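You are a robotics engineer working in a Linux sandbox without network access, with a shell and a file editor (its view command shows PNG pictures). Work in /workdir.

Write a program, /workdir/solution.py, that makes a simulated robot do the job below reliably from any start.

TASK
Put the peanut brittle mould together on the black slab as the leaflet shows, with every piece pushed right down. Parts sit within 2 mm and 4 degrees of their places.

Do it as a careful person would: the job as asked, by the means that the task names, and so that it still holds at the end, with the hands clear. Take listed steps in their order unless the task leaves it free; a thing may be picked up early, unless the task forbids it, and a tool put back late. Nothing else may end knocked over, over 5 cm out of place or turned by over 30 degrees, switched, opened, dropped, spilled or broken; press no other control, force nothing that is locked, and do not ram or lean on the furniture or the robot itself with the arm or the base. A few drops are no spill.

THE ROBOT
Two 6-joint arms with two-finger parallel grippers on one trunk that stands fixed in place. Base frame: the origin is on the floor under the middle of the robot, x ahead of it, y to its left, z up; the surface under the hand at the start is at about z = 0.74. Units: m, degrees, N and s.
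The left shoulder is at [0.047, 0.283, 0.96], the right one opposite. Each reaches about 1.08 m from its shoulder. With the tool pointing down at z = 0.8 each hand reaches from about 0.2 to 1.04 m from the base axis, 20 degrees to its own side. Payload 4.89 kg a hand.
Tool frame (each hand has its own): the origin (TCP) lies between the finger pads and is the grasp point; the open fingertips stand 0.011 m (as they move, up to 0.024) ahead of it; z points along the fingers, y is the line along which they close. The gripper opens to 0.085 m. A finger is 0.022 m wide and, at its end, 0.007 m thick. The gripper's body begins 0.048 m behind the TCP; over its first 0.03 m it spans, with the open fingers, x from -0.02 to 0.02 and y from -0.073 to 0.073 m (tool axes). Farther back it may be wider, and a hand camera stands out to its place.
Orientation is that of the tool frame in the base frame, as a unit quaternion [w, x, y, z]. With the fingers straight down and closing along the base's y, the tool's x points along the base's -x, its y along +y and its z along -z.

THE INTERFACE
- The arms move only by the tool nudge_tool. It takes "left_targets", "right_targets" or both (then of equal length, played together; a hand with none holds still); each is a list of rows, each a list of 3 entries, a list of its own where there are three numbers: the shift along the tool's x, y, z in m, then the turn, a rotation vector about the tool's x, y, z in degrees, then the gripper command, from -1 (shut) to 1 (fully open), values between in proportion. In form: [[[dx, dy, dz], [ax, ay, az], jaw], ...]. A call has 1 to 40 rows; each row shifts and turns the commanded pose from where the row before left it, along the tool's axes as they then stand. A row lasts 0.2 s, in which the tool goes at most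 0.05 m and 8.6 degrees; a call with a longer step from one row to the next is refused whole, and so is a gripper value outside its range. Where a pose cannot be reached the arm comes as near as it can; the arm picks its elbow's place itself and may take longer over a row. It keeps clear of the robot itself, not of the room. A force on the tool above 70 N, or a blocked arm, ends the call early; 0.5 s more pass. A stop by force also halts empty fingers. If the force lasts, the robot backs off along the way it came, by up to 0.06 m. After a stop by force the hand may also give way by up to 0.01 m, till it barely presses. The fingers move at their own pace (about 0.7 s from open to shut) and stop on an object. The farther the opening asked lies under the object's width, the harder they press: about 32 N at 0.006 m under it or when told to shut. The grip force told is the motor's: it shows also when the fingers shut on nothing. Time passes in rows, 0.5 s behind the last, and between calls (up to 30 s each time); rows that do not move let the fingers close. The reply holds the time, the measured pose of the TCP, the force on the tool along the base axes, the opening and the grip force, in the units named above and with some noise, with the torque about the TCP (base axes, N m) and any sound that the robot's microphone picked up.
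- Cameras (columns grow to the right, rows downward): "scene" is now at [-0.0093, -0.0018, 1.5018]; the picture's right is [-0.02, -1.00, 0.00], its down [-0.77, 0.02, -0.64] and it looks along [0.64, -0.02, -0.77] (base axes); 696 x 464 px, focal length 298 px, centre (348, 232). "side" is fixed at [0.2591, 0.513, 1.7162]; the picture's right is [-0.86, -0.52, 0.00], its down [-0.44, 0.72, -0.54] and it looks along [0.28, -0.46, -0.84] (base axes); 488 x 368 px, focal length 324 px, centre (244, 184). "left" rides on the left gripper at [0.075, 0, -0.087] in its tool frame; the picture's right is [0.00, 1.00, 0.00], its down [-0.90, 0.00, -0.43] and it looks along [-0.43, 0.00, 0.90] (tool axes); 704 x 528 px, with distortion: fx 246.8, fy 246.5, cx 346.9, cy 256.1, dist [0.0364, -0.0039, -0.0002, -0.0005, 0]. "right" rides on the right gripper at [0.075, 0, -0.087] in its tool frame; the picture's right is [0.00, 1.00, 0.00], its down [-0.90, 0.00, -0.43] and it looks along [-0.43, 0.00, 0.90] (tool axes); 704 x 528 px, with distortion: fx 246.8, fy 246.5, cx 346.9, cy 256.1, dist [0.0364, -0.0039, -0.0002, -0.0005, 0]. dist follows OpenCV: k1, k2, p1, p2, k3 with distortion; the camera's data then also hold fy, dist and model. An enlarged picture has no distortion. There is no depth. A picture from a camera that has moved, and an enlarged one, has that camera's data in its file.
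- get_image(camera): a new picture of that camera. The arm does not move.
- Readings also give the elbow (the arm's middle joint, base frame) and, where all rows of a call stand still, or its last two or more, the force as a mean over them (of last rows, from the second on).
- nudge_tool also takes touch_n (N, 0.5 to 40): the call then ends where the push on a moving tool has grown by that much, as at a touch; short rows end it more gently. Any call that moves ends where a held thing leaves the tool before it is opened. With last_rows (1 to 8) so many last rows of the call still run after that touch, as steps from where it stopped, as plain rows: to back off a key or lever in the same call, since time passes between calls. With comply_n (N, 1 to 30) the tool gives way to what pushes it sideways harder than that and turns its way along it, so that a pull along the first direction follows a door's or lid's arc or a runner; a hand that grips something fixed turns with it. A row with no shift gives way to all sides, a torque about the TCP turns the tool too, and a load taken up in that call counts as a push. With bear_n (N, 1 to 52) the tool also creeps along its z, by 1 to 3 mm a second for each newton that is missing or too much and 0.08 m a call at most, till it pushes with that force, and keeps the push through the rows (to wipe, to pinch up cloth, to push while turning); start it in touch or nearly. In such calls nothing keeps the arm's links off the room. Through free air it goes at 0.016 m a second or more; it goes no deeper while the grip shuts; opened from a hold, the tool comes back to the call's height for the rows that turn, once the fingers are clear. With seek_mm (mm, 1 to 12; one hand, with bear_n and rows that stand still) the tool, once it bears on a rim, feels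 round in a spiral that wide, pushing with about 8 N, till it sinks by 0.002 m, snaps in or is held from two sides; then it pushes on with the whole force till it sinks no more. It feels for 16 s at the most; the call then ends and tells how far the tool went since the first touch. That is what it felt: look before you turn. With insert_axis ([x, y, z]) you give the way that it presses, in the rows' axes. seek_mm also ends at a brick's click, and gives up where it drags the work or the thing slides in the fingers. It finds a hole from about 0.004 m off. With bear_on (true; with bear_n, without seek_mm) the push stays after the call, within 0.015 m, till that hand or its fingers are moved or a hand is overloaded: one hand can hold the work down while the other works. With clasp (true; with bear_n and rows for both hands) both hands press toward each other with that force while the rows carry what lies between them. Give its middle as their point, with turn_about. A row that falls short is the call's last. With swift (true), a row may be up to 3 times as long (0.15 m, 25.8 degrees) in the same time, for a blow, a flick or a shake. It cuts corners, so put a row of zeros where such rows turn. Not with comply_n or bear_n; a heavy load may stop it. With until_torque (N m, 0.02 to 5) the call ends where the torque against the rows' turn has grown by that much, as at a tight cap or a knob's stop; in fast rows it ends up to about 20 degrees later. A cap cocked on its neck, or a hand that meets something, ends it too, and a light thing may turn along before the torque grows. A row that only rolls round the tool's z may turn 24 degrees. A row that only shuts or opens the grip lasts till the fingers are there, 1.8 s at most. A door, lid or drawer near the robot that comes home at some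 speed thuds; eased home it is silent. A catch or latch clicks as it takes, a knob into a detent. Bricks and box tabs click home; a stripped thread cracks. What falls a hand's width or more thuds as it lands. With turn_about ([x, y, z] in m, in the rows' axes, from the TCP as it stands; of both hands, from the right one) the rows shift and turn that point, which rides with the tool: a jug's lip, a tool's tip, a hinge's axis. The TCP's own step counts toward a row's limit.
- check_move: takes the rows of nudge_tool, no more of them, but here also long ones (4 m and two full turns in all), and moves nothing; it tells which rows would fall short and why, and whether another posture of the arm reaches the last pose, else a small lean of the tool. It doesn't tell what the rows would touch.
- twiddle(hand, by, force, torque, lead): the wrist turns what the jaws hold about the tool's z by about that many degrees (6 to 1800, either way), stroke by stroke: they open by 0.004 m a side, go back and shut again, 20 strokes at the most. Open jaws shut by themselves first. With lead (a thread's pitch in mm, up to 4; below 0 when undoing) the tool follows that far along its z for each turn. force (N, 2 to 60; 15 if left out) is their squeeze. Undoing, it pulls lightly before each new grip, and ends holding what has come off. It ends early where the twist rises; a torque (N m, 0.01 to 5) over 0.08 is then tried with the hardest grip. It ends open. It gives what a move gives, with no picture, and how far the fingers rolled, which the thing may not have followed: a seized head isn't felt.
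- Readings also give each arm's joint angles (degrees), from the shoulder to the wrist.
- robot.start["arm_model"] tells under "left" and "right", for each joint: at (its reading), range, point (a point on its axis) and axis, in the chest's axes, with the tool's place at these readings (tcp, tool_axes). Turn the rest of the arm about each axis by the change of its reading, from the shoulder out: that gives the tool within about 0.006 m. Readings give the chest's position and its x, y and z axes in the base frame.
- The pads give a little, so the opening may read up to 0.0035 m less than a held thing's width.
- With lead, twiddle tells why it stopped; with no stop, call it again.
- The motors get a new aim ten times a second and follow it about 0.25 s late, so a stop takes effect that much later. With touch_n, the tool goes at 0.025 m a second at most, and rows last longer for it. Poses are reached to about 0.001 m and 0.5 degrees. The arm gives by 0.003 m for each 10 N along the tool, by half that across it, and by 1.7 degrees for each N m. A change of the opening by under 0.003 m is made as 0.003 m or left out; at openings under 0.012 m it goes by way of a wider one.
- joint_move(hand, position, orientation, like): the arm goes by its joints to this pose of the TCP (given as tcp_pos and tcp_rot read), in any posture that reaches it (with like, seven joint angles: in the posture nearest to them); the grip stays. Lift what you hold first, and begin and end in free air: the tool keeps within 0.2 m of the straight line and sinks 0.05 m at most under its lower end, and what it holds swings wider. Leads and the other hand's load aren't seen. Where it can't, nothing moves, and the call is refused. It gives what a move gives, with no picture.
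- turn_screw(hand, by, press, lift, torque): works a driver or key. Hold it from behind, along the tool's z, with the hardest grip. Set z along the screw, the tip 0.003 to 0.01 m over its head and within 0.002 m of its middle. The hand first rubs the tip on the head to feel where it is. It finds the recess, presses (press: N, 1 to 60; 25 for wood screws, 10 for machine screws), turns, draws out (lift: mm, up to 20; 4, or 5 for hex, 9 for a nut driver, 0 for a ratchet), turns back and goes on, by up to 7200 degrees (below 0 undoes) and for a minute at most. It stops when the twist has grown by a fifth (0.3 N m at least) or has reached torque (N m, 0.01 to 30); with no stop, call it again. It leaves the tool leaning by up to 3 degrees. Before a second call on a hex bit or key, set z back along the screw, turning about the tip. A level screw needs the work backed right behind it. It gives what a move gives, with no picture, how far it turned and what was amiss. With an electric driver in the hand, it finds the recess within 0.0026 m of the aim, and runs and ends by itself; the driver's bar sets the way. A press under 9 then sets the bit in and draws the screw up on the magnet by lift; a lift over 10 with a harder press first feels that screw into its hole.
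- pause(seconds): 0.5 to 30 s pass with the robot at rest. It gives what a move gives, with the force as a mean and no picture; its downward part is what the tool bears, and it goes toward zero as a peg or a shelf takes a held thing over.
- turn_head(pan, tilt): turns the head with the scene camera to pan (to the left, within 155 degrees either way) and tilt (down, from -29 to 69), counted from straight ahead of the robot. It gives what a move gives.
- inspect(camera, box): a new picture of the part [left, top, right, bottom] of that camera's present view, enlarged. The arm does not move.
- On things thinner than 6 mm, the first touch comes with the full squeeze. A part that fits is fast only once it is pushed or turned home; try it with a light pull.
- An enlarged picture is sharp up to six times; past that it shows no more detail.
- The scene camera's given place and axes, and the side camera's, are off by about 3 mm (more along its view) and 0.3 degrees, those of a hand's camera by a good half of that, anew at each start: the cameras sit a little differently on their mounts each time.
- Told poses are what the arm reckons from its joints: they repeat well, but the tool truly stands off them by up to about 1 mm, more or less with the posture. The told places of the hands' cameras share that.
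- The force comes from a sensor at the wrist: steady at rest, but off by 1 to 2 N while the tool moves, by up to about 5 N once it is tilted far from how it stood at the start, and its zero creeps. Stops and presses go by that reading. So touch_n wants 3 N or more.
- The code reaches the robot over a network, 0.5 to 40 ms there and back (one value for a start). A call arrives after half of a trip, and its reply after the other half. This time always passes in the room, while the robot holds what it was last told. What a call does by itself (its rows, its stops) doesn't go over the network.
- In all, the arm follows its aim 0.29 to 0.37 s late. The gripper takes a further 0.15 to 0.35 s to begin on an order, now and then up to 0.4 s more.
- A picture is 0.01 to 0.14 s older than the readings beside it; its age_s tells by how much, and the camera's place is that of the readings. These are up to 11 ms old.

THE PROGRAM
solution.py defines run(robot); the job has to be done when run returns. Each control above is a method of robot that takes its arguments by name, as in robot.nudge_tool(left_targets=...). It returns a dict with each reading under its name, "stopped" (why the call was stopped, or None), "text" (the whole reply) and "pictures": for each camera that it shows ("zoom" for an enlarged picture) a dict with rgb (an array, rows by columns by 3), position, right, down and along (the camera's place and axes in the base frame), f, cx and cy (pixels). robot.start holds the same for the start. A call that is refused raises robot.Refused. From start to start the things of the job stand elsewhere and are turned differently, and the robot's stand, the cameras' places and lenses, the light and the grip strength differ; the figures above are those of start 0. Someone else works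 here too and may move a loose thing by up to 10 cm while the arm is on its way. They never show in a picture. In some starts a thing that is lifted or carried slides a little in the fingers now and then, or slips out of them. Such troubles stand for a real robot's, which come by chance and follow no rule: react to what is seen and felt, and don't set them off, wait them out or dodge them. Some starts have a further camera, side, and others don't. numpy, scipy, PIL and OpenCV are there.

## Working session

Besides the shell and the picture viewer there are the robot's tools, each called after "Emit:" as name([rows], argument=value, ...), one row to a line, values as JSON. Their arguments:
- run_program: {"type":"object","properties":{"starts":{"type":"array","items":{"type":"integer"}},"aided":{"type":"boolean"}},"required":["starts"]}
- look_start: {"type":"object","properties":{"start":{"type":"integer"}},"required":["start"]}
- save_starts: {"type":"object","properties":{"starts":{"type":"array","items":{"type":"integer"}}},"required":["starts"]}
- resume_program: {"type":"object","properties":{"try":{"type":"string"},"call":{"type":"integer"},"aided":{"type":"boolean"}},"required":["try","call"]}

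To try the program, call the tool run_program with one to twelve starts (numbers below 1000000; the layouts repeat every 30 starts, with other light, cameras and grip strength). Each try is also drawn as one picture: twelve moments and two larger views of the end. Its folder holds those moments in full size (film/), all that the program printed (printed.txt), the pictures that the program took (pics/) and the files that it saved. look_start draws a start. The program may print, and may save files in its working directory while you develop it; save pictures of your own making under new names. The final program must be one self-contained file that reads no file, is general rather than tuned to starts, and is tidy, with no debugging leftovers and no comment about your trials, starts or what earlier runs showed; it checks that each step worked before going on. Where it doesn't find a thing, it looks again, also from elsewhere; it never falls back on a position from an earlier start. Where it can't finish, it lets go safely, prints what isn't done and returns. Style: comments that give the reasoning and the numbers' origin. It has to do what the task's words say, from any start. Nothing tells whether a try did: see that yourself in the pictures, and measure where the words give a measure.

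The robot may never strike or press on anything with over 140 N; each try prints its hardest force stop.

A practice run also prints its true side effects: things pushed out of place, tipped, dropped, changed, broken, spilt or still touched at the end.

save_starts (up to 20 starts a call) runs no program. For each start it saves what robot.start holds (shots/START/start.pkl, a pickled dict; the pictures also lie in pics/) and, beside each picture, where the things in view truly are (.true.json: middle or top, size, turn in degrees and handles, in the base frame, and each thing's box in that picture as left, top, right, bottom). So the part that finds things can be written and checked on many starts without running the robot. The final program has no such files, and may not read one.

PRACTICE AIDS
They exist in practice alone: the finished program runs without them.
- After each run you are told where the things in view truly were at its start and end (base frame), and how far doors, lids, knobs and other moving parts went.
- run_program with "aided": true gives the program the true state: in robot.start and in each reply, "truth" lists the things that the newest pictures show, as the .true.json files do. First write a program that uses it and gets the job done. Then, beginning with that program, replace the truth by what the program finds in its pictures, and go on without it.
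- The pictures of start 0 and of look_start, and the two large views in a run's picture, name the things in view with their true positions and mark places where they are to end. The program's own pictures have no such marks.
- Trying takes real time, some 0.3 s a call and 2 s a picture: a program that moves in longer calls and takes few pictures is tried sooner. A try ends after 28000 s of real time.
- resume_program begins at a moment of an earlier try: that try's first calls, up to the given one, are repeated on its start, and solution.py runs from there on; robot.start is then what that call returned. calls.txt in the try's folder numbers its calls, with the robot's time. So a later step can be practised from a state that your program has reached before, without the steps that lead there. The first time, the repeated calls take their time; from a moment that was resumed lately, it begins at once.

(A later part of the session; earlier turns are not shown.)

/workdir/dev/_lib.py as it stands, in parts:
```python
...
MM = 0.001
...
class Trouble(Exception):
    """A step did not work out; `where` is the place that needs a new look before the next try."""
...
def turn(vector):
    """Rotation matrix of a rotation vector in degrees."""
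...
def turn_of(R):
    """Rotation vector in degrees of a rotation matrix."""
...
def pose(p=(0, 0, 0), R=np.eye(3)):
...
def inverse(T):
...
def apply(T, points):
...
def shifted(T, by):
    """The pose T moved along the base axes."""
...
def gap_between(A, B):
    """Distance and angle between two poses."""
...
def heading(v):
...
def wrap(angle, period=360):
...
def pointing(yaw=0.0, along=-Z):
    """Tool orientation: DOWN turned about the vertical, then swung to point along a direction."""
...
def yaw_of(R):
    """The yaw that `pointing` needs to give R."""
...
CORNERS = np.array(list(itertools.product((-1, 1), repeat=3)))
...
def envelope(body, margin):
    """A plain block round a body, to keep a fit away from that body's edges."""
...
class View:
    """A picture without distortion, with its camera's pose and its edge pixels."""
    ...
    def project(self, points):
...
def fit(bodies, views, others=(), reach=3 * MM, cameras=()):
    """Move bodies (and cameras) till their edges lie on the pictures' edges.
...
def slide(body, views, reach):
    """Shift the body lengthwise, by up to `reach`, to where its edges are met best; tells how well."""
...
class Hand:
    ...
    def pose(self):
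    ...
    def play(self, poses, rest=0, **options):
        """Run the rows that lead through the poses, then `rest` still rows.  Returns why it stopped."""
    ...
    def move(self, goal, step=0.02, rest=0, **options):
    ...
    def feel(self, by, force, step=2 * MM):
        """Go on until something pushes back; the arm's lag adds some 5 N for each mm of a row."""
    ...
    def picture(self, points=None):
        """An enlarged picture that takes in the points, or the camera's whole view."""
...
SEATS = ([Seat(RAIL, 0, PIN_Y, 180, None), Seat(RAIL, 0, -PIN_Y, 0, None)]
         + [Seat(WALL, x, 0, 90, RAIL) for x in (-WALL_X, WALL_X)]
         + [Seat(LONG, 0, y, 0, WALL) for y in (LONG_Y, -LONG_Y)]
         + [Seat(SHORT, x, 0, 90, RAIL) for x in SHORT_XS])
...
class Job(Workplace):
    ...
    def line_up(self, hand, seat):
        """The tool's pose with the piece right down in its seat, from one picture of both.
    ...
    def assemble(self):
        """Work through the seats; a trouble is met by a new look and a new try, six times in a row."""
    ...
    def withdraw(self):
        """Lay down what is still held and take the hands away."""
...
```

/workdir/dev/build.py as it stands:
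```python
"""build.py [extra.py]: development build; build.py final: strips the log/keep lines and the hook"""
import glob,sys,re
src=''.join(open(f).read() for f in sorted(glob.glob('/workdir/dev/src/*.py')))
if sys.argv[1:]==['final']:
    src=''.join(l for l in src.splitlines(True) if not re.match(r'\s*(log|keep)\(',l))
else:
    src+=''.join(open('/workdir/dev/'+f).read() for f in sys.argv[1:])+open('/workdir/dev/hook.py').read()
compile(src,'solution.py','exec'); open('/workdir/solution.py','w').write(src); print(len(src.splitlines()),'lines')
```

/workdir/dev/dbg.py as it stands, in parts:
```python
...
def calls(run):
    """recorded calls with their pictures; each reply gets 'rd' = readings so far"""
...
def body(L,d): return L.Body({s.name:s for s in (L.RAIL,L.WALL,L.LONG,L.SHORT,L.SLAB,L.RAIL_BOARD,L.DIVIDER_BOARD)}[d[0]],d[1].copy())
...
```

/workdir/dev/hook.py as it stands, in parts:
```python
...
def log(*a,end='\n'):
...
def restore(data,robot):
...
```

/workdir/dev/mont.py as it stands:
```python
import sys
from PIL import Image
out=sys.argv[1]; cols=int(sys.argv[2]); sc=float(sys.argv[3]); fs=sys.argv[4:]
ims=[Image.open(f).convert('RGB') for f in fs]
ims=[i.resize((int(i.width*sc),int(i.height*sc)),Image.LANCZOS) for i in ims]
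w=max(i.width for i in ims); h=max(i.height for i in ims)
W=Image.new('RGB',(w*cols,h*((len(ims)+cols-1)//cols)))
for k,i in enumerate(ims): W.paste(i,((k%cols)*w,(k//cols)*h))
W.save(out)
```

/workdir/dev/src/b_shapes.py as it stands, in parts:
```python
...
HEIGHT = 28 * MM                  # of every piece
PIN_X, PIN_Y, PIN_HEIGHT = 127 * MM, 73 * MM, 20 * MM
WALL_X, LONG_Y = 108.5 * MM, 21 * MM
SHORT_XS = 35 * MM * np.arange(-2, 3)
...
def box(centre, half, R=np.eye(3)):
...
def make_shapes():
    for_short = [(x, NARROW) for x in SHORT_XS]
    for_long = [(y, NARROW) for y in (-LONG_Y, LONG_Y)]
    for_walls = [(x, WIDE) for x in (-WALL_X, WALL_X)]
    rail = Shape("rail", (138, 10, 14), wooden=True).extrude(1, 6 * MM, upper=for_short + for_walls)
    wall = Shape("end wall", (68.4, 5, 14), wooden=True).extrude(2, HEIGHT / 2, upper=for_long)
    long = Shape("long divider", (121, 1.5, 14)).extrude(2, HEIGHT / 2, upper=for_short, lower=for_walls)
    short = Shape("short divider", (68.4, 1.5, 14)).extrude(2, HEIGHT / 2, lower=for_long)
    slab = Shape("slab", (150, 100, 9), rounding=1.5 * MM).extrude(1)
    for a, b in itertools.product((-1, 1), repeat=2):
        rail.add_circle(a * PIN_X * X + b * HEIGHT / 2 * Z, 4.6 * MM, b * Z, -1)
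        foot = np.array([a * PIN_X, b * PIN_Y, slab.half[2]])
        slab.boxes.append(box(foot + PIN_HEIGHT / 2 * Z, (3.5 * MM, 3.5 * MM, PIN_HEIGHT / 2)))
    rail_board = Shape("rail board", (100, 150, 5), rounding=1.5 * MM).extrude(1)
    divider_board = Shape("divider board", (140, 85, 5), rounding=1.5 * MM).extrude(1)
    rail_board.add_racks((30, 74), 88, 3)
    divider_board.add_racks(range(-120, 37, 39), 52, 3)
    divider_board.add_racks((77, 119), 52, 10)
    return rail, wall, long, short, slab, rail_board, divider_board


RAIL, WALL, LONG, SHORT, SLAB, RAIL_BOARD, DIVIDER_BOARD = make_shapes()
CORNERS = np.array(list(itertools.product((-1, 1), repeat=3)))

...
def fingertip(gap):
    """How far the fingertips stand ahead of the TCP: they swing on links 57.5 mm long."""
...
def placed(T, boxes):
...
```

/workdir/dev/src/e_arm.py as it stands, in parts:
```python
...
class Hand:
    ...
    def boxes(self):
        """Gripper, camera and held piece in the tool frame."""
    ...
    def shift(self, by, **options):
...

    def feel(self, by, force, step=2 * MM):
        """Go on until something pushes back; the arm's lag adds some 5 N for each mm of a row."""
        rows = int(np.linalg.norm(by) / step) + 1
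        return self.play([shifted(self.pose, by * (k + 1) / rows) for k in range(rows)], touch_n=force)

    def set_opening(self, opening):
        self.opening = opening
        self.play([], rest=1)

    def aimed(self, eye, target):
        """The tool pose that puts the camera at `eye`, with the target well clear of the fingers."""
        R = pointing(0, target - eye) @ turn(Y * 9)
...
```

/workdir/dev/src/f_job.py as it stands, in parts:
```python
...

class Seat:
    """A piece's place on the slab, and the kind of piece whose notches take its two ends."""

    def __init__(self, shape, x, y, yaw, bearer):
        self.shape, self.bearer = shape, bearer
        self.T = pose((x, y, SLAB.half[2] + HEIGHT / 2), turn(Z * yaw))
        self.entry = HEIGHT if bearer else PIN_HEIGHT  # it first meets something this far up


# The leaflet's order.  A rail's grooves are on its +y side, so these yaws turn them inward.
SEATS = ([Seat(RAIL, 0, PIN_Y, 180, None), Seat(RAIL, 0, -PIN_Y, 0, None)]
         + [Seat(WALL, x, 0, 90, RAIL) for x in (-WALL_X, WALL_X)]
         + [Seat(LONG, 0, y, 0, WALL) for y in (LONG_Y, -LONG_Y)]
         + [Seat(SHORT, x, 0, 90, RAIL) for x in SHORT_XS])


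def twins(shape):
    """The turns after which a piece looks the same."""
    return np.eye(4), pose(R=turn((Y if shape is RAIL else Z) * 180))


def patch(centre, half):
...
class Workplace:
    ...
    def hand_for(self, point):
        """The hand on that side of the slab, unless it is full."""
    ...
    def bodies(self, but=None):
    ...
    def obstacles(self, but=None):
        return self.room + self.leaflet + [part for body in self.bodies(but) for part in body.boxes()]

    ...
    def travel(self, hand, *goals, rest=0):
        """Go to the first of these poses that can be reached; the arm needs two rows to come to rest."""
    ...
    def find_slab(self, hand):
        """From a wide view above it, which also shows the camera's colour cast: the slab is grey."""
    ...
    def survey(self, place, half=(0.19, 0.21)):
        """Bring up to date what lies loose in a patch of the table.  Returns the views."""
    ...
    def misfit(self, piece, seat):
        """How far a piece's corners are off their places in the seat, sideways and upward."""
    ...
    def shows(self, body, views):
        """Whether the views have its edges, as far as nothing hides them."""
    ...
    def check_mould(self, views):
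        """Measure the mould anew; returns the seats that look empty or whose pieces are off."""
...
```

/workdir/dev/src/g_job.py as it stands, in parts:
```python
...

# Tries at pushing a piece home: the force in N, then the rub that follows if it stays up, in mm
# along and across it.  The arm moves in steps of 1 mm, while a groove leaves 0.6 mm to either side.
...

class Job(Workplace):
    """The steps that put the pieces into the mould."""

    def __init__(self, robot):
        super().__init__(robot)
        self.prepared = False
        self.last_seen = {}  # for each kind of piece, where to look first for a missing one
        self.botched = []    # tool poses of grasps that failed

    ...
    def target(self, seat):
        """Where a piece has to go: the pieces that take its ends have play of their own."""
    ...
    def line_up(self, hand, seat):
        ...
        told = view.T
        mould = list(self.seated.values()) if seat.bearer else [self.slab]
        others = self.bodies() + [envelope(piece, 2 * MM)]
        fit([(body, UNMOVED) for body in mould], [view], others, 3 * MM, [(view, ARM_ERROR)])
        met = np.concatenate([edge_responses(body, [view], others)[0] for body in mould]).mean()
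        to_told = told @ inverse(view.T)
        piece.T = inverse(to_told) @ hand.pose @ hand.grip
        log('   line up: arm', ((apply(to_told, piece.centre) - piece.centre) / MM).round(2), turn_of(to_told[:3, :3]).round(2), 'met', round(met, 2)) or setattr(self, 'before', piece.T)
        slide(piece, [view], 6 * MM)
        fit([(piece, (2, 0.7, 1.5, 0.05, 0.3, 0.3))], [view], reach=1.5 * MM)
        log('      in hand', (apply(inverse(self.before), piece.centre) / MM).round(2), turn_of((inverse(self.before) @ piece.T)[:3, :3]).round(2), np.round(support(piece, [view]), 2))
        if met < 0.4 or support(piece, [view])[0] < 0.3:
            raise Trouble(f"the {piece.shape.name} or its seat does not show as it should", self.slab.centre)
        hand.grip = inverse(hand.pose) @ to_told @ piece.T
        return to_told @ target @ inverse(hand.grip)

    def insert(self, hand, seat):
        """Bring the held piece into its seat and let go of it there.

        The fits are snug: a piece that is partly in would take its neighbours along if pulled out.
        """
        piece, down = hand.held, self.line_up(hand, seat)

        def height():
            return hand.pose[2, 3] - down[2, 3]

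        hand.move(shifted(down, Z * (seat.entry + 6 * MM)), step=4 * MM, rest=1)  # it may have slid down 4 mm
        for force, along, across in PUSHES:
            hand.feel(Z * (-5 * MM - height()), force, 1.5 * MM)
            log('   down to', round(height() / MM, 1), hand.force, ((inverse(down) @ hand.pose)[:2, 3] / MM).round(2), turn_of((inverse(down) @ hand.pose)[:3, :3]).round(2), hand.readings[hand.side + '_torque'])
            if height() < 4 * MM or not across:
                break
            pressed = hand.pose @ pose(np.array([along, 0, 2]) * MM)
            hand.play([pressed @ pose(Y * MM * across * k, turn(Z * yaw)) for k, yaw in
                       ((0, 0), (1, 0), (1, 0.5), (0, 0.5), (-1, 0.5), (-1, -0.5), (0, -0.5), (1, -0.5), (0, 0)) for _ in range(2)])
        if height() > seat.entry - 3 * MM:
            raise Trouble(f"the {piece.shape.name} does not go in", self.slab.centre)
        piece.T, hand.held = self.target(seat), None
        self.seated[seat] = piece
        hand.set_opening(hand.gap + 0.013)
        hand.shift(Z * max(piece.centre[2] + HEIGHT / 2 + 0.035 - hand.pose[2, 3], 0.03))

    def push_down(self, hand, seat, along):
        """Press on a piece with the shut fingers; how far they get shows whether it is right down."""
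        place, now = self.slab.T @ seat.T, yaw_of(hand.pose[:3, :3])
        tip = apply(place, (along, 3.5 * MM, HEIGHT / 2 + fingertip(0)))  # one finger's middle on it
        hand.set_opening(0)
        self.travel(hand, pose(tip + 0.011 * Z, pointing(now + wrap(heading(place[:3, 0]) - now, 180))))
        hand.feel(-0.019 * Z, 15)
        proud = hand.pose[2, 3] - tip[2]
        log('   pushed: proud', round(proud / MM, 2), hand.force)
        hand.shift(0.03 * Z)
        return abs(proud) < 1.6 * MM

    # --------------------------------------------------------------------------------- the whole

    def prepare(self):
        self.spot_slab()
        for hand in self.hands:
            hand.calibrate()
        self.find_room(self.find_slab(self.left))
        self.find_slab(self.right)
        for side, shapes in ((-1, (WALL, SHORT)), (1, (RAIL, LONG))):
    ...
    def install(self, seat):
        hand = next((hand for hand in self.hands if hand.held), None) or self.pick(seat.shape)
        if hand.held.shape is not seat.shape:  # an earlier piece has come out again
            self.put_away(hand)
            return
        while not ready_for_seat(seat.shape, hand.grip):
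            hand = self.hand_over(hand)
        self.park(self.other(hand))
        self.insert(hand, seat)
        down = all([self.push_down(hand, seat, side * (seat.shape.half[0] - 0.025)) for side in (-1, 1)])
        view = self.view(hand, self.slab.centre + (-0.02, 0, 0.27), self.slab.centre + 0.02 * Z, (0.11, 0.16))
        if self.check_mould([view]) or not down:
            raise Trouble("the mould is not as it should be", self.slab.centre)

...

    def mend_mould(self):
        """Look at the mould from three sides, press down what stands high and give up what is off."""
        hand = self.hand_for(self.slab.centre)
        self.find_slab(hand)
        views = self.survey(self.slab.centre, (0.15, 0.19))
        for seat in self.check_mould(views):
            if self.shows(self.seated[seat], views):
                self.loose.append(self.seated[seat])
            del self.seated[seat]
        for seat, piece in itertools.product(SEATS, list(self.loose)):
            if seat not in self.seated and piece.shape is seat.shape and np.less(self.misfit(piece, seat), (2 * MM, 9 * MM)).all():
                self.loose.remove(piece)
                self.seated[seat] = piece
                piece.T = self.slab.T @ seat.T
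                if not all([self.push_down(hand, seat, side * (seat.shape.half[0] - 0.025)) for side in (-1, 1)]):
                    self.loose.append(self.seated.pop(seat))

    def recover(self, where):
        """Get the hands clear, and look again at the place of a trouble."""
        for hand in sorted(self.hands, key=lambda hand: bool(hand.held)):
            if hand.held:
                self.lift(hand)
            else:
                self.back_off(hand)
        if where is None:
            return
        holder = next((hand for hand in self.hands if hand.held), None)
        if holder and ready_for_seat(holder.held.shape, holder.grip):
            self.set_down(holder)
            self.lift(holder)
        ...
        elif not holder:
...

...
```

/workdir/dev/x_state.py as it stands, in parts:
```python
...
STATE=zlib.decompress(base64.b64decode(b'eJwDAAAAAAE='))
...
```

View /workdir/pics/m0.png

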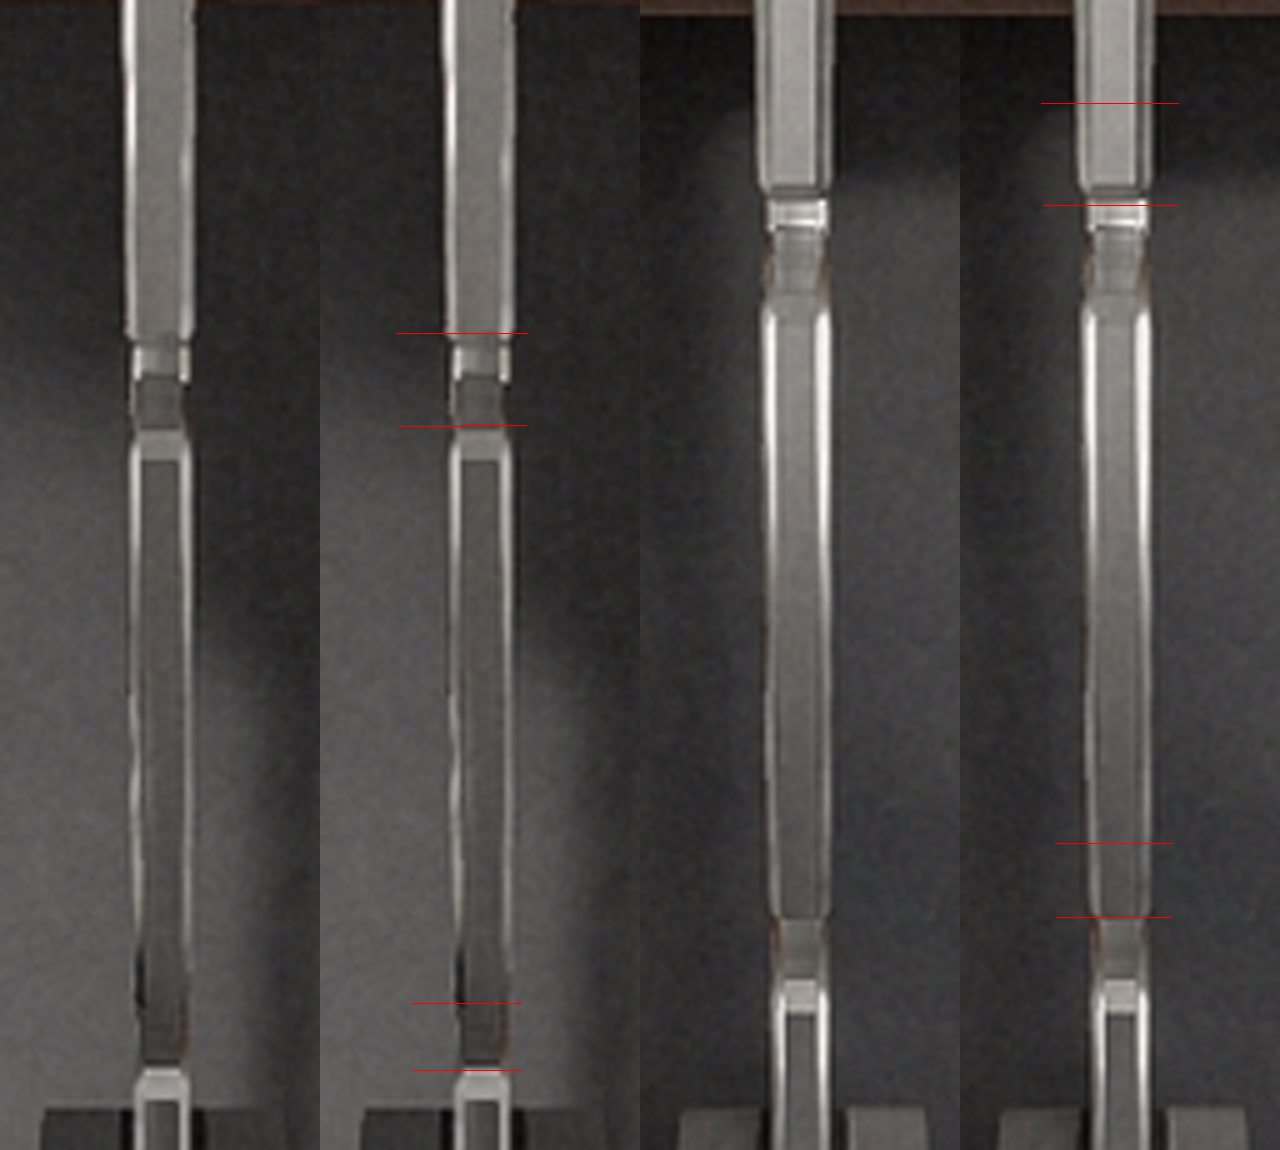

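```bash
cd /workdir/dev; python3 t10.py 016_start0 left 182 205 | cut -c1-200; python3 t10.py 016_start0 left 259 281 | cut -c1-200; ls ../runs/016_start0/film; cat > t13.py <<'E'
from dbg import *
import numpy as np
run='/workdir/runs/'+sys.argv[1]; C=calls(run)
print(*[next(iter(C[int(a)][2]['pictures'].values()))['file'] for a in sys.argv[2:]])
E
python3 mont.py ../pics/m0.png 2 1 $(python3 t13.py 016_start0 149 206 216 283)
```

```text
182 inspect
183 366.3 11 None [625.5  50.7 824.1] F [ 0.4 -0.6  1.3] T [-0.1  -0.04  0.  ] 0.0029 26.9  []
184 370.3 27 11 [625.5  50.5 804.7] F [ 0.7 -1.7 -0.4] T [-0.03 -0.2   0.07] 0.0029 27.4 stopped in row 17 (left hand): the force on the tool changed by as much as was asked; the commanded pose now li
185 374.5 18 None [625.7  50.5 804.7] F [ 1.1 -4.7 -5.1] T [ 0.01 -0.03  0.06] 0.0031 27.4  []
186 376.1 14 11 [625.5  50.5 804.5] F [ 0.2 -1.6 -0.9] T [-0.06 -0.08  0.08] 0.0031 27.1 stopped in row 6 (left hand): the force on the tool changed by as much as was asked; the commanded pose now lie
187 380.3 18 None [625.6  50.5 804.5] F [ 1.4 -2.5 -4.6] T [-0.06 -0.07  0.07] 0.0031 27.3  []
188 382.0 14 14 [625.5  50.4 804.5] F [ 0.3 -1.7 -0.9] T [-0.09 -0.04  0.08] 0.0031 27.2 stopped in row 6 (left hand): the force on the tool changed by as much as was asked; the commanded pose now lie
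189 386.2 18 None [625.5  50.7 804.5] F [-4.5 -2.3 -3.6] T [-0.05 -0.26  0.06] 0.0031 27.3  []
190 387.9 14 14 [625.4  50.7 804.5] F [-3.3 -1.5 -0.1] T [-0.04 -0.    0.03] 0.0029 26.9 stopped in row 6 (left hand): the force on the tool changed by as much as was asked; the commanded pose now lie
191 392.1 18 None [625.8  50.4 804.5] F [ 4.1 -3.6 -6. ] T [ 0.1  -0.08  0.07] 0.0031 27.7  []
192 395.2 14 18 [625.5  49.4 797.2] F [ 0.7 -1.4  0.7] T [-0.07 -0.14  0.06] 0.0031 26.7 stopped in row 13 (left hand): the force on the tool changed by as much as was asked; the commanded pose now li
193 399.4 18 None [625.6  49.7 797. ] F [-4.9 -1.  -4.3] T [ 0.05 -0.22  0.07] 0.0031 27.6  []
194 401.8 9 22 [625.7  49.5 793.6] F [ -1.5  -5.3 -21.1] T [ 0.14 -0.23  0.04] 0.0029 26.5  []
195 403.4 1 None [626.4  49.7 793.6] F [0.4 0.1 0.1] T [ 0.   -0.05 -0.  ] 0.0161 0.0  []
196 404.4 2 None [626.4  50.9 813.3] F [ 1.5 -0.4  1.1] T [-0.08 -0.21  0.01] 0.0161 0.1  []
197 405.5 1 None [625.9  51.1 813.1] F [ 1.3 -2.9  0.7] T [-0.   -0.16  0.02] 0.0031 26.9  []
198 407.3 6 None [623.4 139.9 820.7] F [-4.8 -6.1  1.5] T [ 0.1  -0.26 -0.07] 0.0031 26.7  []
199 409.5 10 15 [622.7 141.1 813. ] F [-0.3 -4.4 -1.4] T [ 0.08  0.05 -0.06] 0.0031 27.2 stopped in row 8 (left hand): the force on the tool changed by as much as was asked; the commanded pose now lie
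200 410.5 2 None [622.3 140.8 840. ] F [-2.8 -5.6  6.7] T [ 0.1  -0.18 -0.08] 0.0031 26.8  []
201 411.3 1 None [622.3 140.7 840.3] F [-2.6 -5.5  6. ] T [ 0.11 -0.17 -0.08] 0.0031 27.2  []
202 413.5 8 None [636.1 -42.7 823.6] F [17.7  0.2 -4. ] T [-0.18  0.3   0.23] 0.0031 27.3  []
203 416.1 10 15 [637.6 -42.9 809.1] F [ 18.2   1.2 -11. ] T [-0.09  0.29  0.06] 0.0031 27.0  []
204 417.1 2 None [636.  -44.5 829.9] F [ 8.4 -0.   5.4] T [-0.19  0.03 -0.01] 0.0031 27.7  []
205 420.9 16 None [652.3  42.2 929.2] F [0.1 0.2 0.6] T [0.04 0.   0.  ] 0.0852 0.0  []
259 inspect
260 522.5 11 None [629.4 -67.9 826.3] F [13.9  0.9 -2.7] T [ 0.1   0.35 -0.04] 0.0031 27.7  []
261 526.8 28 11 [630.3 -64.6 804.3] F [ 4.2 -0.4  0.7] T [-0.03  0.18 -0.06] 0.0031 27.9 stopped in row 19 (left hand): the force on the tool changed by as much as was asked; the commanded pose now li
262 531.0 18 None [630.  -64.1 804.2] F [ 3.9 -1.7 -1.8] T [ 0.14  0.14 -0.06] 0.0031 27.0  []
263 532.6 13 11 [630.3 -64.2 804.3] F [3.6 0.8 0.4] T [ 0.14  0.23 -0.06] 0.0031 27.7 stopped in row 5 (left hand): the force on the tool changed by as much as was asked; the commanded pose now lies o
264 536.8 18 None [630.1 -64.  804.1] F [ 4.3 -2.1 -1.9] T [ 0.16 -0.03  0.  ] 0.0029 27.4  []
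265 538.7 13 14 [630.4 -64.1 804. ] F [4.2 0.  1. ] T [0.1 0.1 0. ] 0.0029 27.4 stopped in row 7 (left hand): the force on the tool changed by as much as was asked; the commanded pose now lies on the 
266 542.9 18 None [630.1 -64.1 803.9] F [ 1.1 -1.2 -3.2] T [ 0.12  0.   -0.06] 0.0029 26.9  []
267 544.7 13 14 [630.3 -64.2 803.9] F [1.2 0.1 0.2] T [ 0.1  -0.   -0.06] 0.0031 27.6 stopped in row 6 (left hand): the force on the tool changed by as much as was asked; the commanded pose now lies o
268 548.9 18 None [630.  -63.4 803.8] F [ 5.3 -2.1 -2.4] T [ 0.15  0.14 -0.1 ] 0.0031 27.2  []
269 551.0 13 18 [630.3 -63.5 803.6] F [ 3.4  0.1 -0.4] T [ 0.13  0.13 -0.09] 0.0031 27.7 stopped in row 8 (left hand): the force on the tool changed by as much as was asked; the commanded pose now lie
270 555.1 18 None [630.  -63.5 803.6] F [ 2.2 -2.4 -3.4] T [ 0.09  0.25 -0.08] 0.0031 27.8  []
271 558.1 12 22 [630.1 -63.7 793.8] F [ -0.5   2.2 -20.5] T [-0.07  0.07 -0.06] 0.0029 27.2  []
272 560.2 1 None [630.2 -63.7 793.8] F [-0.7  0.3  0.1] T [ 0.06  0.1  -0.01] 0.0161 0.1  []
273 561.1 2 None [629.2 -62.6 812.7] F [-0.8  0.4  1.3] T [0.07 0.11 0.01] 0.0161 0.1  []
274 562.5 1 None [629.9 -62.6 813.5] F [ 0.  -1.8  0.9] T [ 0.19  0.07 -0.04] 0.0031 27.4  []
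275 564.3 6 None [635.1  35.2 819.9] F [4.2 3.8 2.3] T [-0.08  0.24 -0.08] 0.0031 27.4  []
276 566.6 10 15 [635.5  35.5 812.6] F [1.4 2.8 0.1] T [ 0.02  0.23 -0.06] 0.0031 27.1 stopped in row 9 (left hand): the force on the tool changed by as much as was asked; the commanded pose now lies o
277 567.7 2 None [634.6  35.7 840. ] F [3.3 4.9 4.9] T [ 0.07  0.34 -0.07] 0.0031 27.5  []
278 568.5 1 None [634.6  35.7 839.9] F [3.4 5.  4.9] T [ 0.04  0.29 -0.08] 0.0031 27.3  []
279 570.7 8 None [ 633.9 -146.6  823.6] F [-19.6   1.1  -3.1] T [ 0.03 -0.21  0.25] 0.0031 27.9  []
280 573.3 10 15 [ 634.8 -147.   810. ] F [-17.4  -1.6 -11.5] T [ 0.18 -0.28  0.1 ] 0.0031 27.0  []
281 574.3 2 None [ 633.2 -147.8  829.4] F [-11.   -1.5   9.1] T [ 0.06 -0.31  0.05] 0.0031 27.4  []
00_0s.png
01_55s.png
02_86s.png
03_132s.png
04_186s.png
05_237s.png
06_339s.png
07_424s.png
08_584s.png
09_807s.png
10_899s.png
11_1033s.png
```

View /workdir/pics/m0.png

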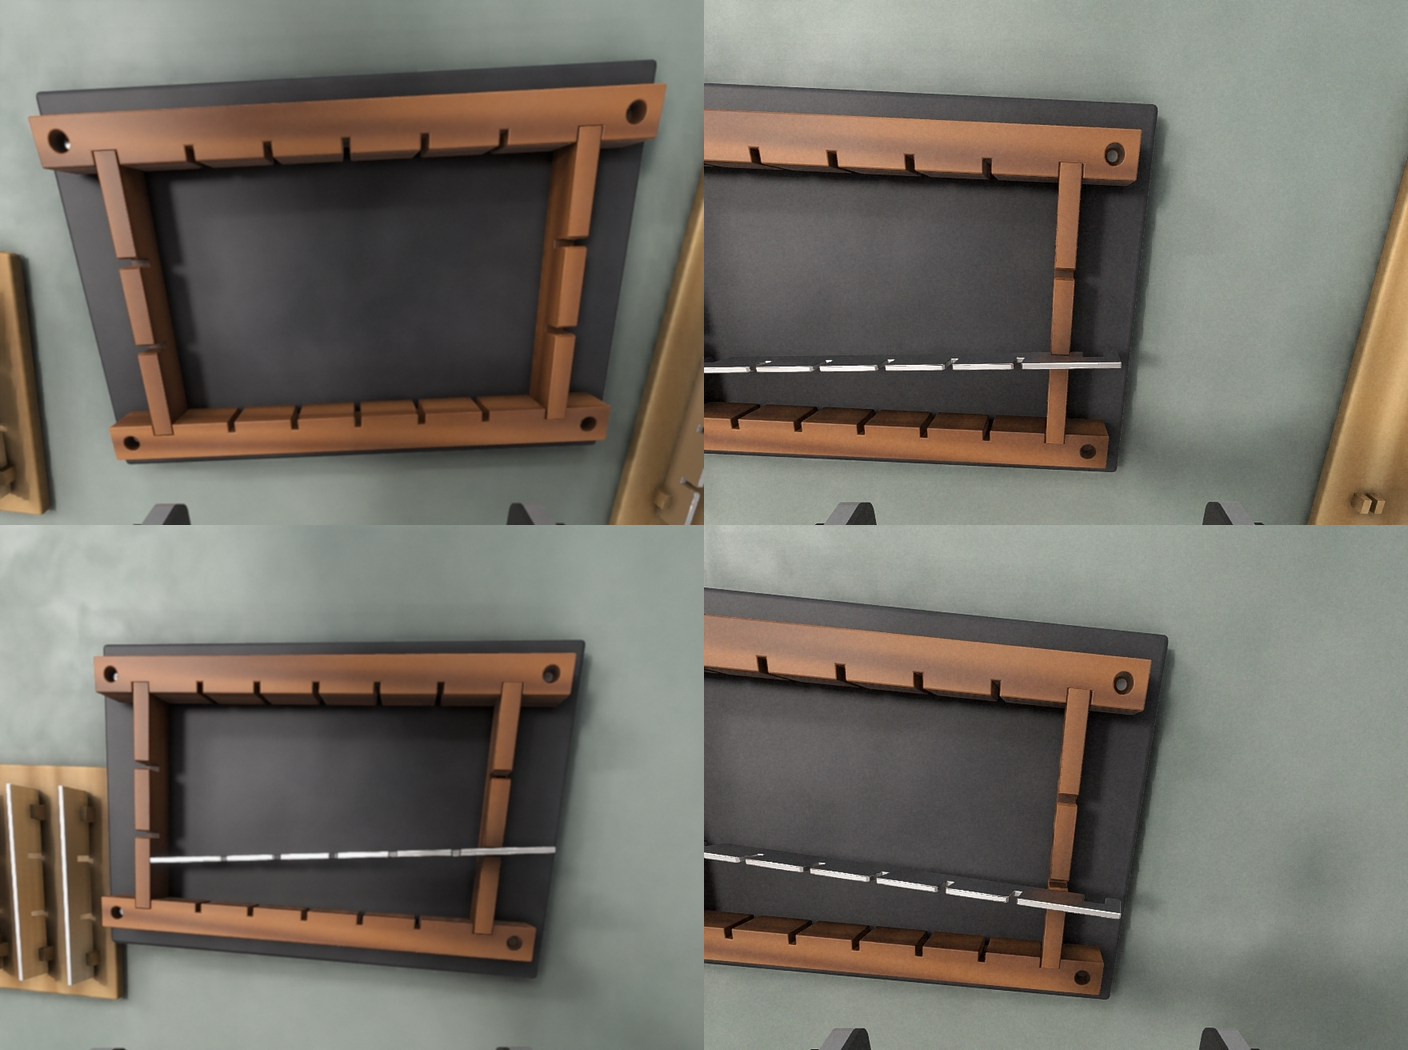

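```bash
cd /workdir/dev; python3 embed.py 016_start0 181; cat > x_probe.py <<'E'

def run(robot):
    job=restore(STATE,robot); h=job.left; seat=SEATS[4]; job.readings.update(robot.start); piece=h.held
    sc=robot.get_image(camera='scene')['pictures']['scene']
    uv=View(sc).project(envelope(piece,0.05).corners)[0]
    robot.inspect(camera='scene',box=[int(v) for v in (*uv.min(0),*uv.max(0))])
    h.picture(apply(h.pose,np.array([0.055,0,0.005])+CORNERS*(0.03,0.01,0.001)))
    g=h.grip.copy(); down=job.line_up(h,seat); down=down@h.grip@inverse(g); h.grip=g
    def rest(poses=[]):
        h.play(poses,rest=4); R=h.pose[:3,:3]; return np.r_[R.T@h.readings['left_mean force'],R.T@h.readings['left_torque']]
    def rel(): return ((inverse(down)@h.pose)[:3,3]/MM*(1,1,-1)).round(2)
    h.move(shifted(down,Z*0.034),step=4*MM); b=rest()
    for dx in (3,2,-3,-2,1,-1):
        T=down@pose(X*dx*MM); h.move(shifted(T,Z*max(0.018,h.pose[2,3]-down[2,3])),step=2*MM,rest=2)
        h.feel(Z*(down[2,3]+0.009-h.pose[2,3]),5,MM); log(dx,rel(),(rest()-b).round(2))
        h.move(shifted(T,Z*0.018),step=2*MM,rest=1); log('   up',rel(),(rest()-b).round(2))
    h.move(shifted(down,Z*0.017),step=2*MM,rest=1)
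    for k in range(14):
        f=rest([shifted(h.pose,-2*MM*Z)])-b
        log(rel(),f[:3].round(1),f[3:].round(2),h.gap,h.readings['stopped'])
        if f[2]<-15: break
    robot.inspect(camera='scene',box=[int(v) for v in (*uv.min(0),*uv.max(0))])
E
python3 build.py x_state.py x_probe.py
```

```text
1670 lines
```

Emit:
resume_program(try="016_start0", call=181)

```text
start 0: the program ran to its end; ended at 443 s after 52 calls; force stops 0; side effects: mould long b is still touched; picture: runs/017_start0/film.png
truly, at the start (base frame, m): stone slab middle [0.603, 0.045, 0.759], turned -88.0 degrees; grooved rail middle [0.663, 0.458, 0.76], turned -18.0 degrees; grooved rail middle [0.651, 0.349, 0.764], turned 179.0 degrees; long divider middle [0.649, 0.301, 0.764], turned -1.0 degrees; long divider middle [0.648, 0.257, 0.764], turned -1.0 degrees; end wall middle [0.637, -0.372, 0.764], turned -8.0 degrees; end wall middle [0.588, -0.479, 0.759], turned 44.0 degrees; short divider middle [0.664, -0.177, 0.764], turned -8.0 degrees; short divider middle [0.659, -0.216, 0.764], turned -8.0 degrees; short divider middle [0.653, -0.255, 0.764], turned -8.0 degrees; short divider middle [0.648, -0.293, 0.764], turned -8.0 degrees; short divider middle [0.642, -0.332, 0.764], turned -8.0 degrees; divider board middle [0.647, -0.296, 0.75], turned -98.0 degrees; rail board middle [0.65, 0.331, 0.75], turned -91.0 degrees; leaflet middle [0.918, 0.047, 0.873], turned -89.0 degrees
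truly, at the end (base frame, m): stone slab middle [0.604, 0.044, 0.759], turned -88.0 degrees; grooved rail middle [0.531, 0.041, 0.773], turned 92.0 degrees; grooved rail middle [0.677, 0.047, 0.772], turned -88.0 degrees; long divider middle [0.649, 0.301, 0.764], turned -1.0 degrees; long divider middle [0.626, 0.044, 0.772], turned -88.0 degrees; end wall middle [0.6, 0.152, 0.772], turned 2.0 degrees; end wall middle [0.609, -0.064, 0.772], turned 2.0 degrees; short divider middle [0.664, -0.177, 0.764], turned -8.0 degrees; short divider middle [0.659, -0.216, 0.764], turned -8.0 degrees; short divider middle [0.653, -0.254, 0.764], turned -8.0 degrees; short divider middle [0.648, -0.293, 0.764], turned -8.0 degrees; short divider middle [0.642, -0.332, 0.764], turned -8.0 degrees; rail board middle [0.65, 0.331, 0.75], turned -91.0 degrees; leaflet middle [0.918, 0.047, 0.873], turned -89.0 degrees; divider board middle [0.647, -0.296, 0.75], turned -98.0 degrees; napkin middle [0.406, -0.679, 0.755], its own corners [[0.432, -0.654, 0.74], [0.476, -0.714, 0.759], [0.418, -0.81, 0.741], [0.295, -0.589, 0.741]], 38% lying open
```

```bash
cd /workdir/dev; cat ../runs/017_start0/log.txt; ls ../runs/017_start0/pics; python3 mont.py ../pics/m0.png 2 1 $(ls ../runs/017_start0/pics/*zoom*.png | tail -4)
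```

```text
[5]    line up: arm [ 0.14 -1.45 -0.84] [-0.13  0.08 -0.05] met 0.7
[5]       in hand [4.57 0.8  0.01] [-0.    0.02 -0.  ] [0.71 0.37]
[10] 3 [ 2.800e+00 -1.000e-02  2.566e+01] [-0.5  -1.42 -1.43 -0.11 -0.   -0.02]
[12]    up [ 2.44 -0.32 21.26] [ 0.48 -2.9  -6.17 -0.1  -0.1  -0.02]
[15] 2 [ 1.45 -0.65  7.45] [-2.77 -2.62 -0.62 -0.08  0.04 -0.01]
[17]    up [ 1.66 -0.15 18.15] [-3.47 -2.7   1.62 -0.25  0.08 -0.04]
[20] -3 [-0.32  0.07 14.04] [ 5.69 -1.45 -0.39 -0.09  0.17  0.15]
[22]    up [-0.63  0.06 15.64] [ 1.462e+01 -2.920e+00  3.900e+00 -1.000e-02  3.200e-01  1.000e-01]
[25] -2 [-1.35  0.03 17.83] [ 1.15 -1.59  0.92 -0.11 -0.    0.06]
[27]    up [-1.35  0.03 18.03] [ 3.38 -1.24  1.56 -0.11 -0.01  0.06]
[30] 1 [-0.08 -0.41 11.04] [-0.22 -1.03 -1.12 -0.14 -0.03  0.06]
[32]    up [ 0.32  0.8  17.45] [-3.44 -2.25  2.23 -0.14 -0.06 -0.07]
[35] -1 [-0.27 -0.52  9.74] [-0.47 -1.44 -1.26 -0.17  0.01  0.  ]
[37]    up [-0.22 -0.33 16.44] [ 3.16 -3.07  2.77 -0.08  0.02 -0.05]
[39] [-0.43 -0.13 16.14] [ 3.3 -3.4  0.2] [-0.03  0.18 -0.05] 0.0031 None
[40] [-0.13  0.18 15.14] [ 3.7 -3.5 -0.7] [-0.09  0.17 -0.02] 0.0031 None
[41] [-0.42  0.07 13.14] [ 2.9 -4.  -1.7] [-0.06  0.21 -0.01] 0.0031 None
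[42] [-0.5   0.07 11.34] [ 3.  -4.1 -1.9] [-0.04  0.24  0.01] 0.0029 None
[43] [-0.51  0.27 10.64] [ 3.6 -4.7 -5.5] [0.01 0.25 0.02] 0.0029 None
[44] [-0.5   0.17 10.14] [ 4.1 -5.9 -9.3] [0.05 0.19 0.04] 0.0029 None
[45] [-0.57  0.17  5.54] [ 3.4 -3.8 -1.9] [0.   0.15 0.01] 0.0029 None
[46] [-0.55  0.08  4.34] [ 5.1 -5.1 -5.6] [-0.01 -0.08  0.02] 0.0029 None
[47] [-0.35  0.29  3.14] [ 5.1 -5.5 -6.5] [ 0.03 -0.15  0.02] 0.0029 None
[48] [-0.65  0.37  2.54] [ 5.2 -5.6 -7.9] [ 0.05 -0.1   0.02] 0.0029 None
[49] [-0.53  0.08  0.34] [ 5.  -5.7 -7.7] [0.01 0.11 0.03] 0.0029 None
[50] [-0.63  0.08  0.34] [  5.9  -6.8 -12. ] [0.05 0.08 0.02] 0.0029 None
[51] [-0.63  0.18  0.34] [  6.5  -7.9 -16.4] [0.04 0.04 0.03] 0.0029 None
[52] real 243 cpu 1 sim 442.6
216_scene.json
216_scene.png
217_zoom.json
217_zoom.png
218_zoom.json
218_zoom.png
220_zoom.json
220_zoom.png
270_zoom.json
270_zoom.png
```

View /workdir/pics/m0.png

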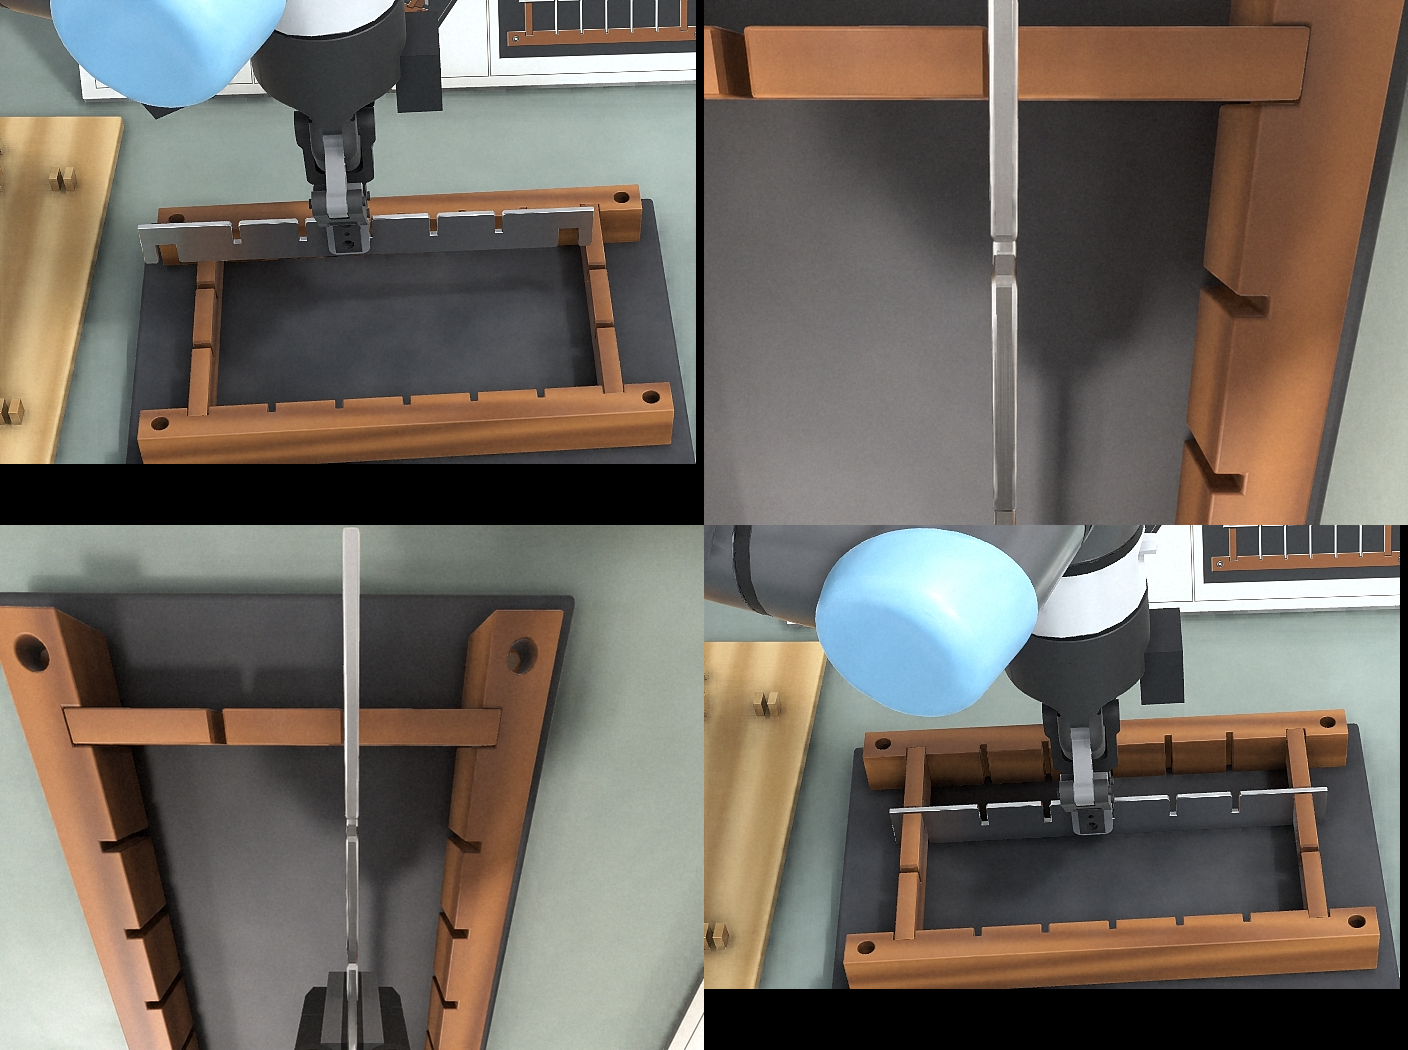

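```bash
cd /workdir; python3 - <<'E'
def sub(p,a,b,n=1):
    s=open(p).read(); assert s.count(a)>=1,(p,a); open(p,'w').write(s.replace(a,b) if n==0 else s.replace(a,b,n))
def between(p,a,b,new):
    s=open(p).read(); i=s.index(a); j=s.index(b,i); open(p,'w').write(s[:i]+new+s[j:])
B,E_,F,G=('dev/src/'+n for n in('b_shapes.py','e_arm.py','f_job.py','g_job.py'))
sub(B,'''        foot = np.array([a * PIN_X, b * PIN_Y, slab.half[2]])
        slab.boxes.append(box(foot + PIN_HEIGHT / 2 * Z, (3.5 * MM, 3.5 * MM, PIN_HEIGHT / 2)))
''','')
sub(B,'''CORNERS = np.array''','''PINS = [box((a * PIN_X, b * PIN_Y, SLAB.half[2] + PIN_HEIGHT / 2), (3.5 * MM, 3.5 * MM, PIN_HEIGHT / 2))
        for a, b in itertools.product((-1, 1), repeat=2)]
CORNERS = np.array''')
sub(F,'''        return self.room + self.leaflet + [part for body in self.bodies(but) for part in body.boxes()]''',
'''        return (self.room + self.leaflet + placed(self.slab.T, PINS)
                + [part for body in self.bodies(but) for part in body.boxes()])''')
between(E_,'    def feel(','    def set_opening','''    def feel(self, by, force, step=2 * MM):
        """Go on until something pushes back; the arm's lag adds some 5 N for each mm of a row."""
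        rows = int(np.linalg.norm(by) / step) + 1
        way = [shifted(self.pose, by * (k + 1) / rows) for k in range(rows)]
        stopped = self.play(way, touch_n=force)
        if not stopped and gap_between(way[-1], self.pose)[0] > 2 * MM:
            # It still presses.  Rows count from the commanded pose, so bring that back to the hand.
            self.play([self.pose @ inverse(way[-1]) @ self.pose])
        return stopped

''')
between(F,'class Seat:','def twins','''class Seat:
    """A piece's place on the slab.

    `bearer` is the kind of piece whose notches take its two ends.  On its way down it first meets
    something `entry` mm above its place, and below `guided` mm nothing but friction can stop it.
    """

    def __init__(self, shape, x, y, yaw, bearer, entry, guided):
        self.shape, self.bearer, self.entry, self.guided = shape, bearer, entry * MM, guided * MM
        self.T = pose((x, y, SLAB.half[2] + HEIGHT / 2), turn(Z * yaw))


# The leaflet's order.  A rail's grooves are on its +y side, so these yaws turn them inward.
# A long divider slides half way down the walls' slots before its own notches meet the walls.
SEATS = ([Seat(RAIL, 0, side * PIN_Y, yaw, None, 20, 16) for side, yaw in ((1, 180), (-1, 0))]
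         + [Seat(WALL, x, 0, 90, RAIL, 28, 26) for x in (-WALL_X, WALL_X)]
         + [Seat(LONG, 0, y, 0, WALL, 28, 12) for y in (LONG_Y, -LONG_Y)]
         + [Seat(SHORT, x, 0, 90, RAIL, 28, 25) for x in SHORT_XS])


''')
between(G,'# Tries at pushing','class Job','''# Where to try a piece that stands on a rim, in mm along and across it.  Chamfers take up about
# 1.5 mm, and a piece can have slid 4 mm lengthwise in the fingers.
PECKS = ((0, 0), (0, 1.5), (0, -1.5), (2.5, 0), (5, 0), (-2.5, 0), (-5, 0), (0, 0))


''')
sub(G,'''        slide(piece, [view], 6 * MM)
        fit([(piece, (2, 0.7, 1.5, 0.05, 0.3, 0.3))], [view], reach=1.5 * MM)
''','''        plain = piece.shape.wooden or end < 0.1  # the glints in steel slots are no guide lengthwise
        if plain:
            slide(piece, [view], 6 * MM)
        fit([(piece, (2 if plain else 0.1, 0.7, 1.5, 0.05, 0.3, 0.3))], [view], reach=1.5 * MM)
''')
between(G,'    def insert(','    # --------------------------------------------------------------------------------- the whole','''    def insert(self, hand, seat):
        """Bring the held piece into its seat and let go of it there.

        From some 15 N on a piece slides in the fingers, so these pushes stay below that.  The fits
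        are snug: a piece that is partly in is not pulled out, as its neighbours would come along.
        """
        piece, down = hand.held, self.line_up(hand, seat)

        def height():
            return hand.pose[2, 3] - down[2, 3]

        for _ in range(2):  # the second move makes up for the arm's friction
            hand.move(shifted(down, Z * (seat.entry + 6 * MM)), step=4 * MM, rest=1, touch_n=6)
        hemmed_in = 0
        for count, peck in enumerate(PECKS):
            if count:
                hand.shift(2 * MM * Z)
                if hand.feel((apply(down, np.array([*peck, 0]) * MM) - hand.pose[:3, 3]) * (1, 1, 0), 5, MM):
                    log('   hemmed in', peck, ((inverse(down) @ hand.pose)[:2, 3] / MM).round(2))
                    hemmed_in += 1
            hand.feel(Z * (seat.guided - 8 * MM - height()), 9, MM)
            log('   down to', round(height() / MM, 1), hand.force, ((inverse(down) @ hand.pose)[:2, 3] / MM).round(2), turn_of((inverse(down) @ hand.pose)[:3, :3]).round(2), hand.readings[hand.side + '_torque'])
            if height() < seat.guided or hemmed_in > 3:
                break
        else:
            raise Trouble(f"the {piece.shape.name} does not go in", self.slab.centre)
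        for _ in range(3):
            if height() > 4 * MM:
                hand.feel(Z * (-5 * MM - height()), 13, 1.5 * MM)
                log('   on to', round(height() / MM, 1), hand.force, ((inverse(down) @ hand.pose)[:2, 3] / MM).round(2))
        high = height() > 4 * MM
        piece.T, hand.held = self.target(seat), None
        self.seated[seat] = piece
        hand.set_opening(hand.gap + 0.013)
        hand.shift(0.04 * Z)
        if high:
            self.press(hand, seat, 0)

    def press(self, hand, seat, along):
        """Press on a piece with the shut fingers; how far they get shows whether it is right down."""
        place, now = self.slab.T @ seat.T, yaw_of(hand.pose[:3, :3])
        tip = apply(place, (along, -3.5 * MM, HEIGHT / 2 + fingertip(0)))  # one finger's middle on it
        above = pose(tip + 0.035 * Z, pointing(now + wrap(heading(place[:3, 0]) - now, 180)))
        hand.opening = 0
        self.travel(hand, above, above @ pose(R=turn(Z * 180)))
        if hand.gap > 1.5 * MM:
            hand.set_opening(0)
        for force in (10, 25, 40):
            hand.feel(Z * (tip[2] - 8 * MM - force * 0.3 * MM - hand.pose[2, 3]), force, 3 * MM if force < 20 else 1.5 * MM)
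            proud = hand.pose[2, 3] - tip[2]
            log('   pressed: proud', round(proud / MM, 2), hand.force)
            if proud < 0.9 * MM:
                break
        hand.shift(Z * max(0.035 - proud, 0.01))
        return abs(proud) < 1.6 * MM

    def press_home(self, hand, seat):
        """Press on both ends, clear of the pieces that cross it; True if it is right down."""
        reach = (seat.shape.half[0] - 0.032) * np.copysign(1, apply(inverse(self.slab.T @ seat.T), hand.pose[:3, 3])[0])
        return all([self.press(hand, seat, along) for along in (reach, -reach)])

''')
sub(G,'''        down = all([self.push_down(hand, seat, side * (seat.shape.half[0] - 0.025)) for side in (-1, 1)])
''','''        down = self.press_home(hand, seat)
''')
between(G,'    def mend_mould(','    def recover(','''    def mend_mould(self):
        """Look at the mould from three sides; what looks off is pressed, and given up if it feels off."""
        hand = self.hand_for(self.slab.centre)
        self.find_slab(hand)
        views = self.survey(self.slab.centre, (0.15, 0.19))
        for seat in self.check_mould(views):
            piece = self.seated[seat]
            if self.shows(piece, views) and self.misfit(piece, seat)[0] > 4 * MM:
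                self.loose.append(self.seated.pop(seat))
                continue
            piece.T = self.slab.T @ seat.T
            if not self.press_home(hand, seat):
                del self.seated[seat]
                self.last_seen[seat.shape] = self.slab.centre
        for seat, piece in itertools.product(SEATS, list(self.loose)):
            if seat not in self.seated and piece.shape is seat.shape and np.less(self.misfit(piece, seat), (2 * MM, 0.022)).all():
                if self.press_home(hand, seat):
                    self.loose.remove(piece)
                    self.seated[seat], piece.T = piece, self.slab.T @ seat.T

''')
E
python3 dev/build.py
```

```text
1682 lines
```

```bash
cd /workdir/dev; cat > x_go.py <<'E'

def run(robot):
    job=restore(STATE,robot); job.readings.update(robot.start)
    trouble=job.assemble(); job.withdraw(); print(trouble)
E
python3 build.py x_state.py x_go.py
```

```text
1690 lines
```

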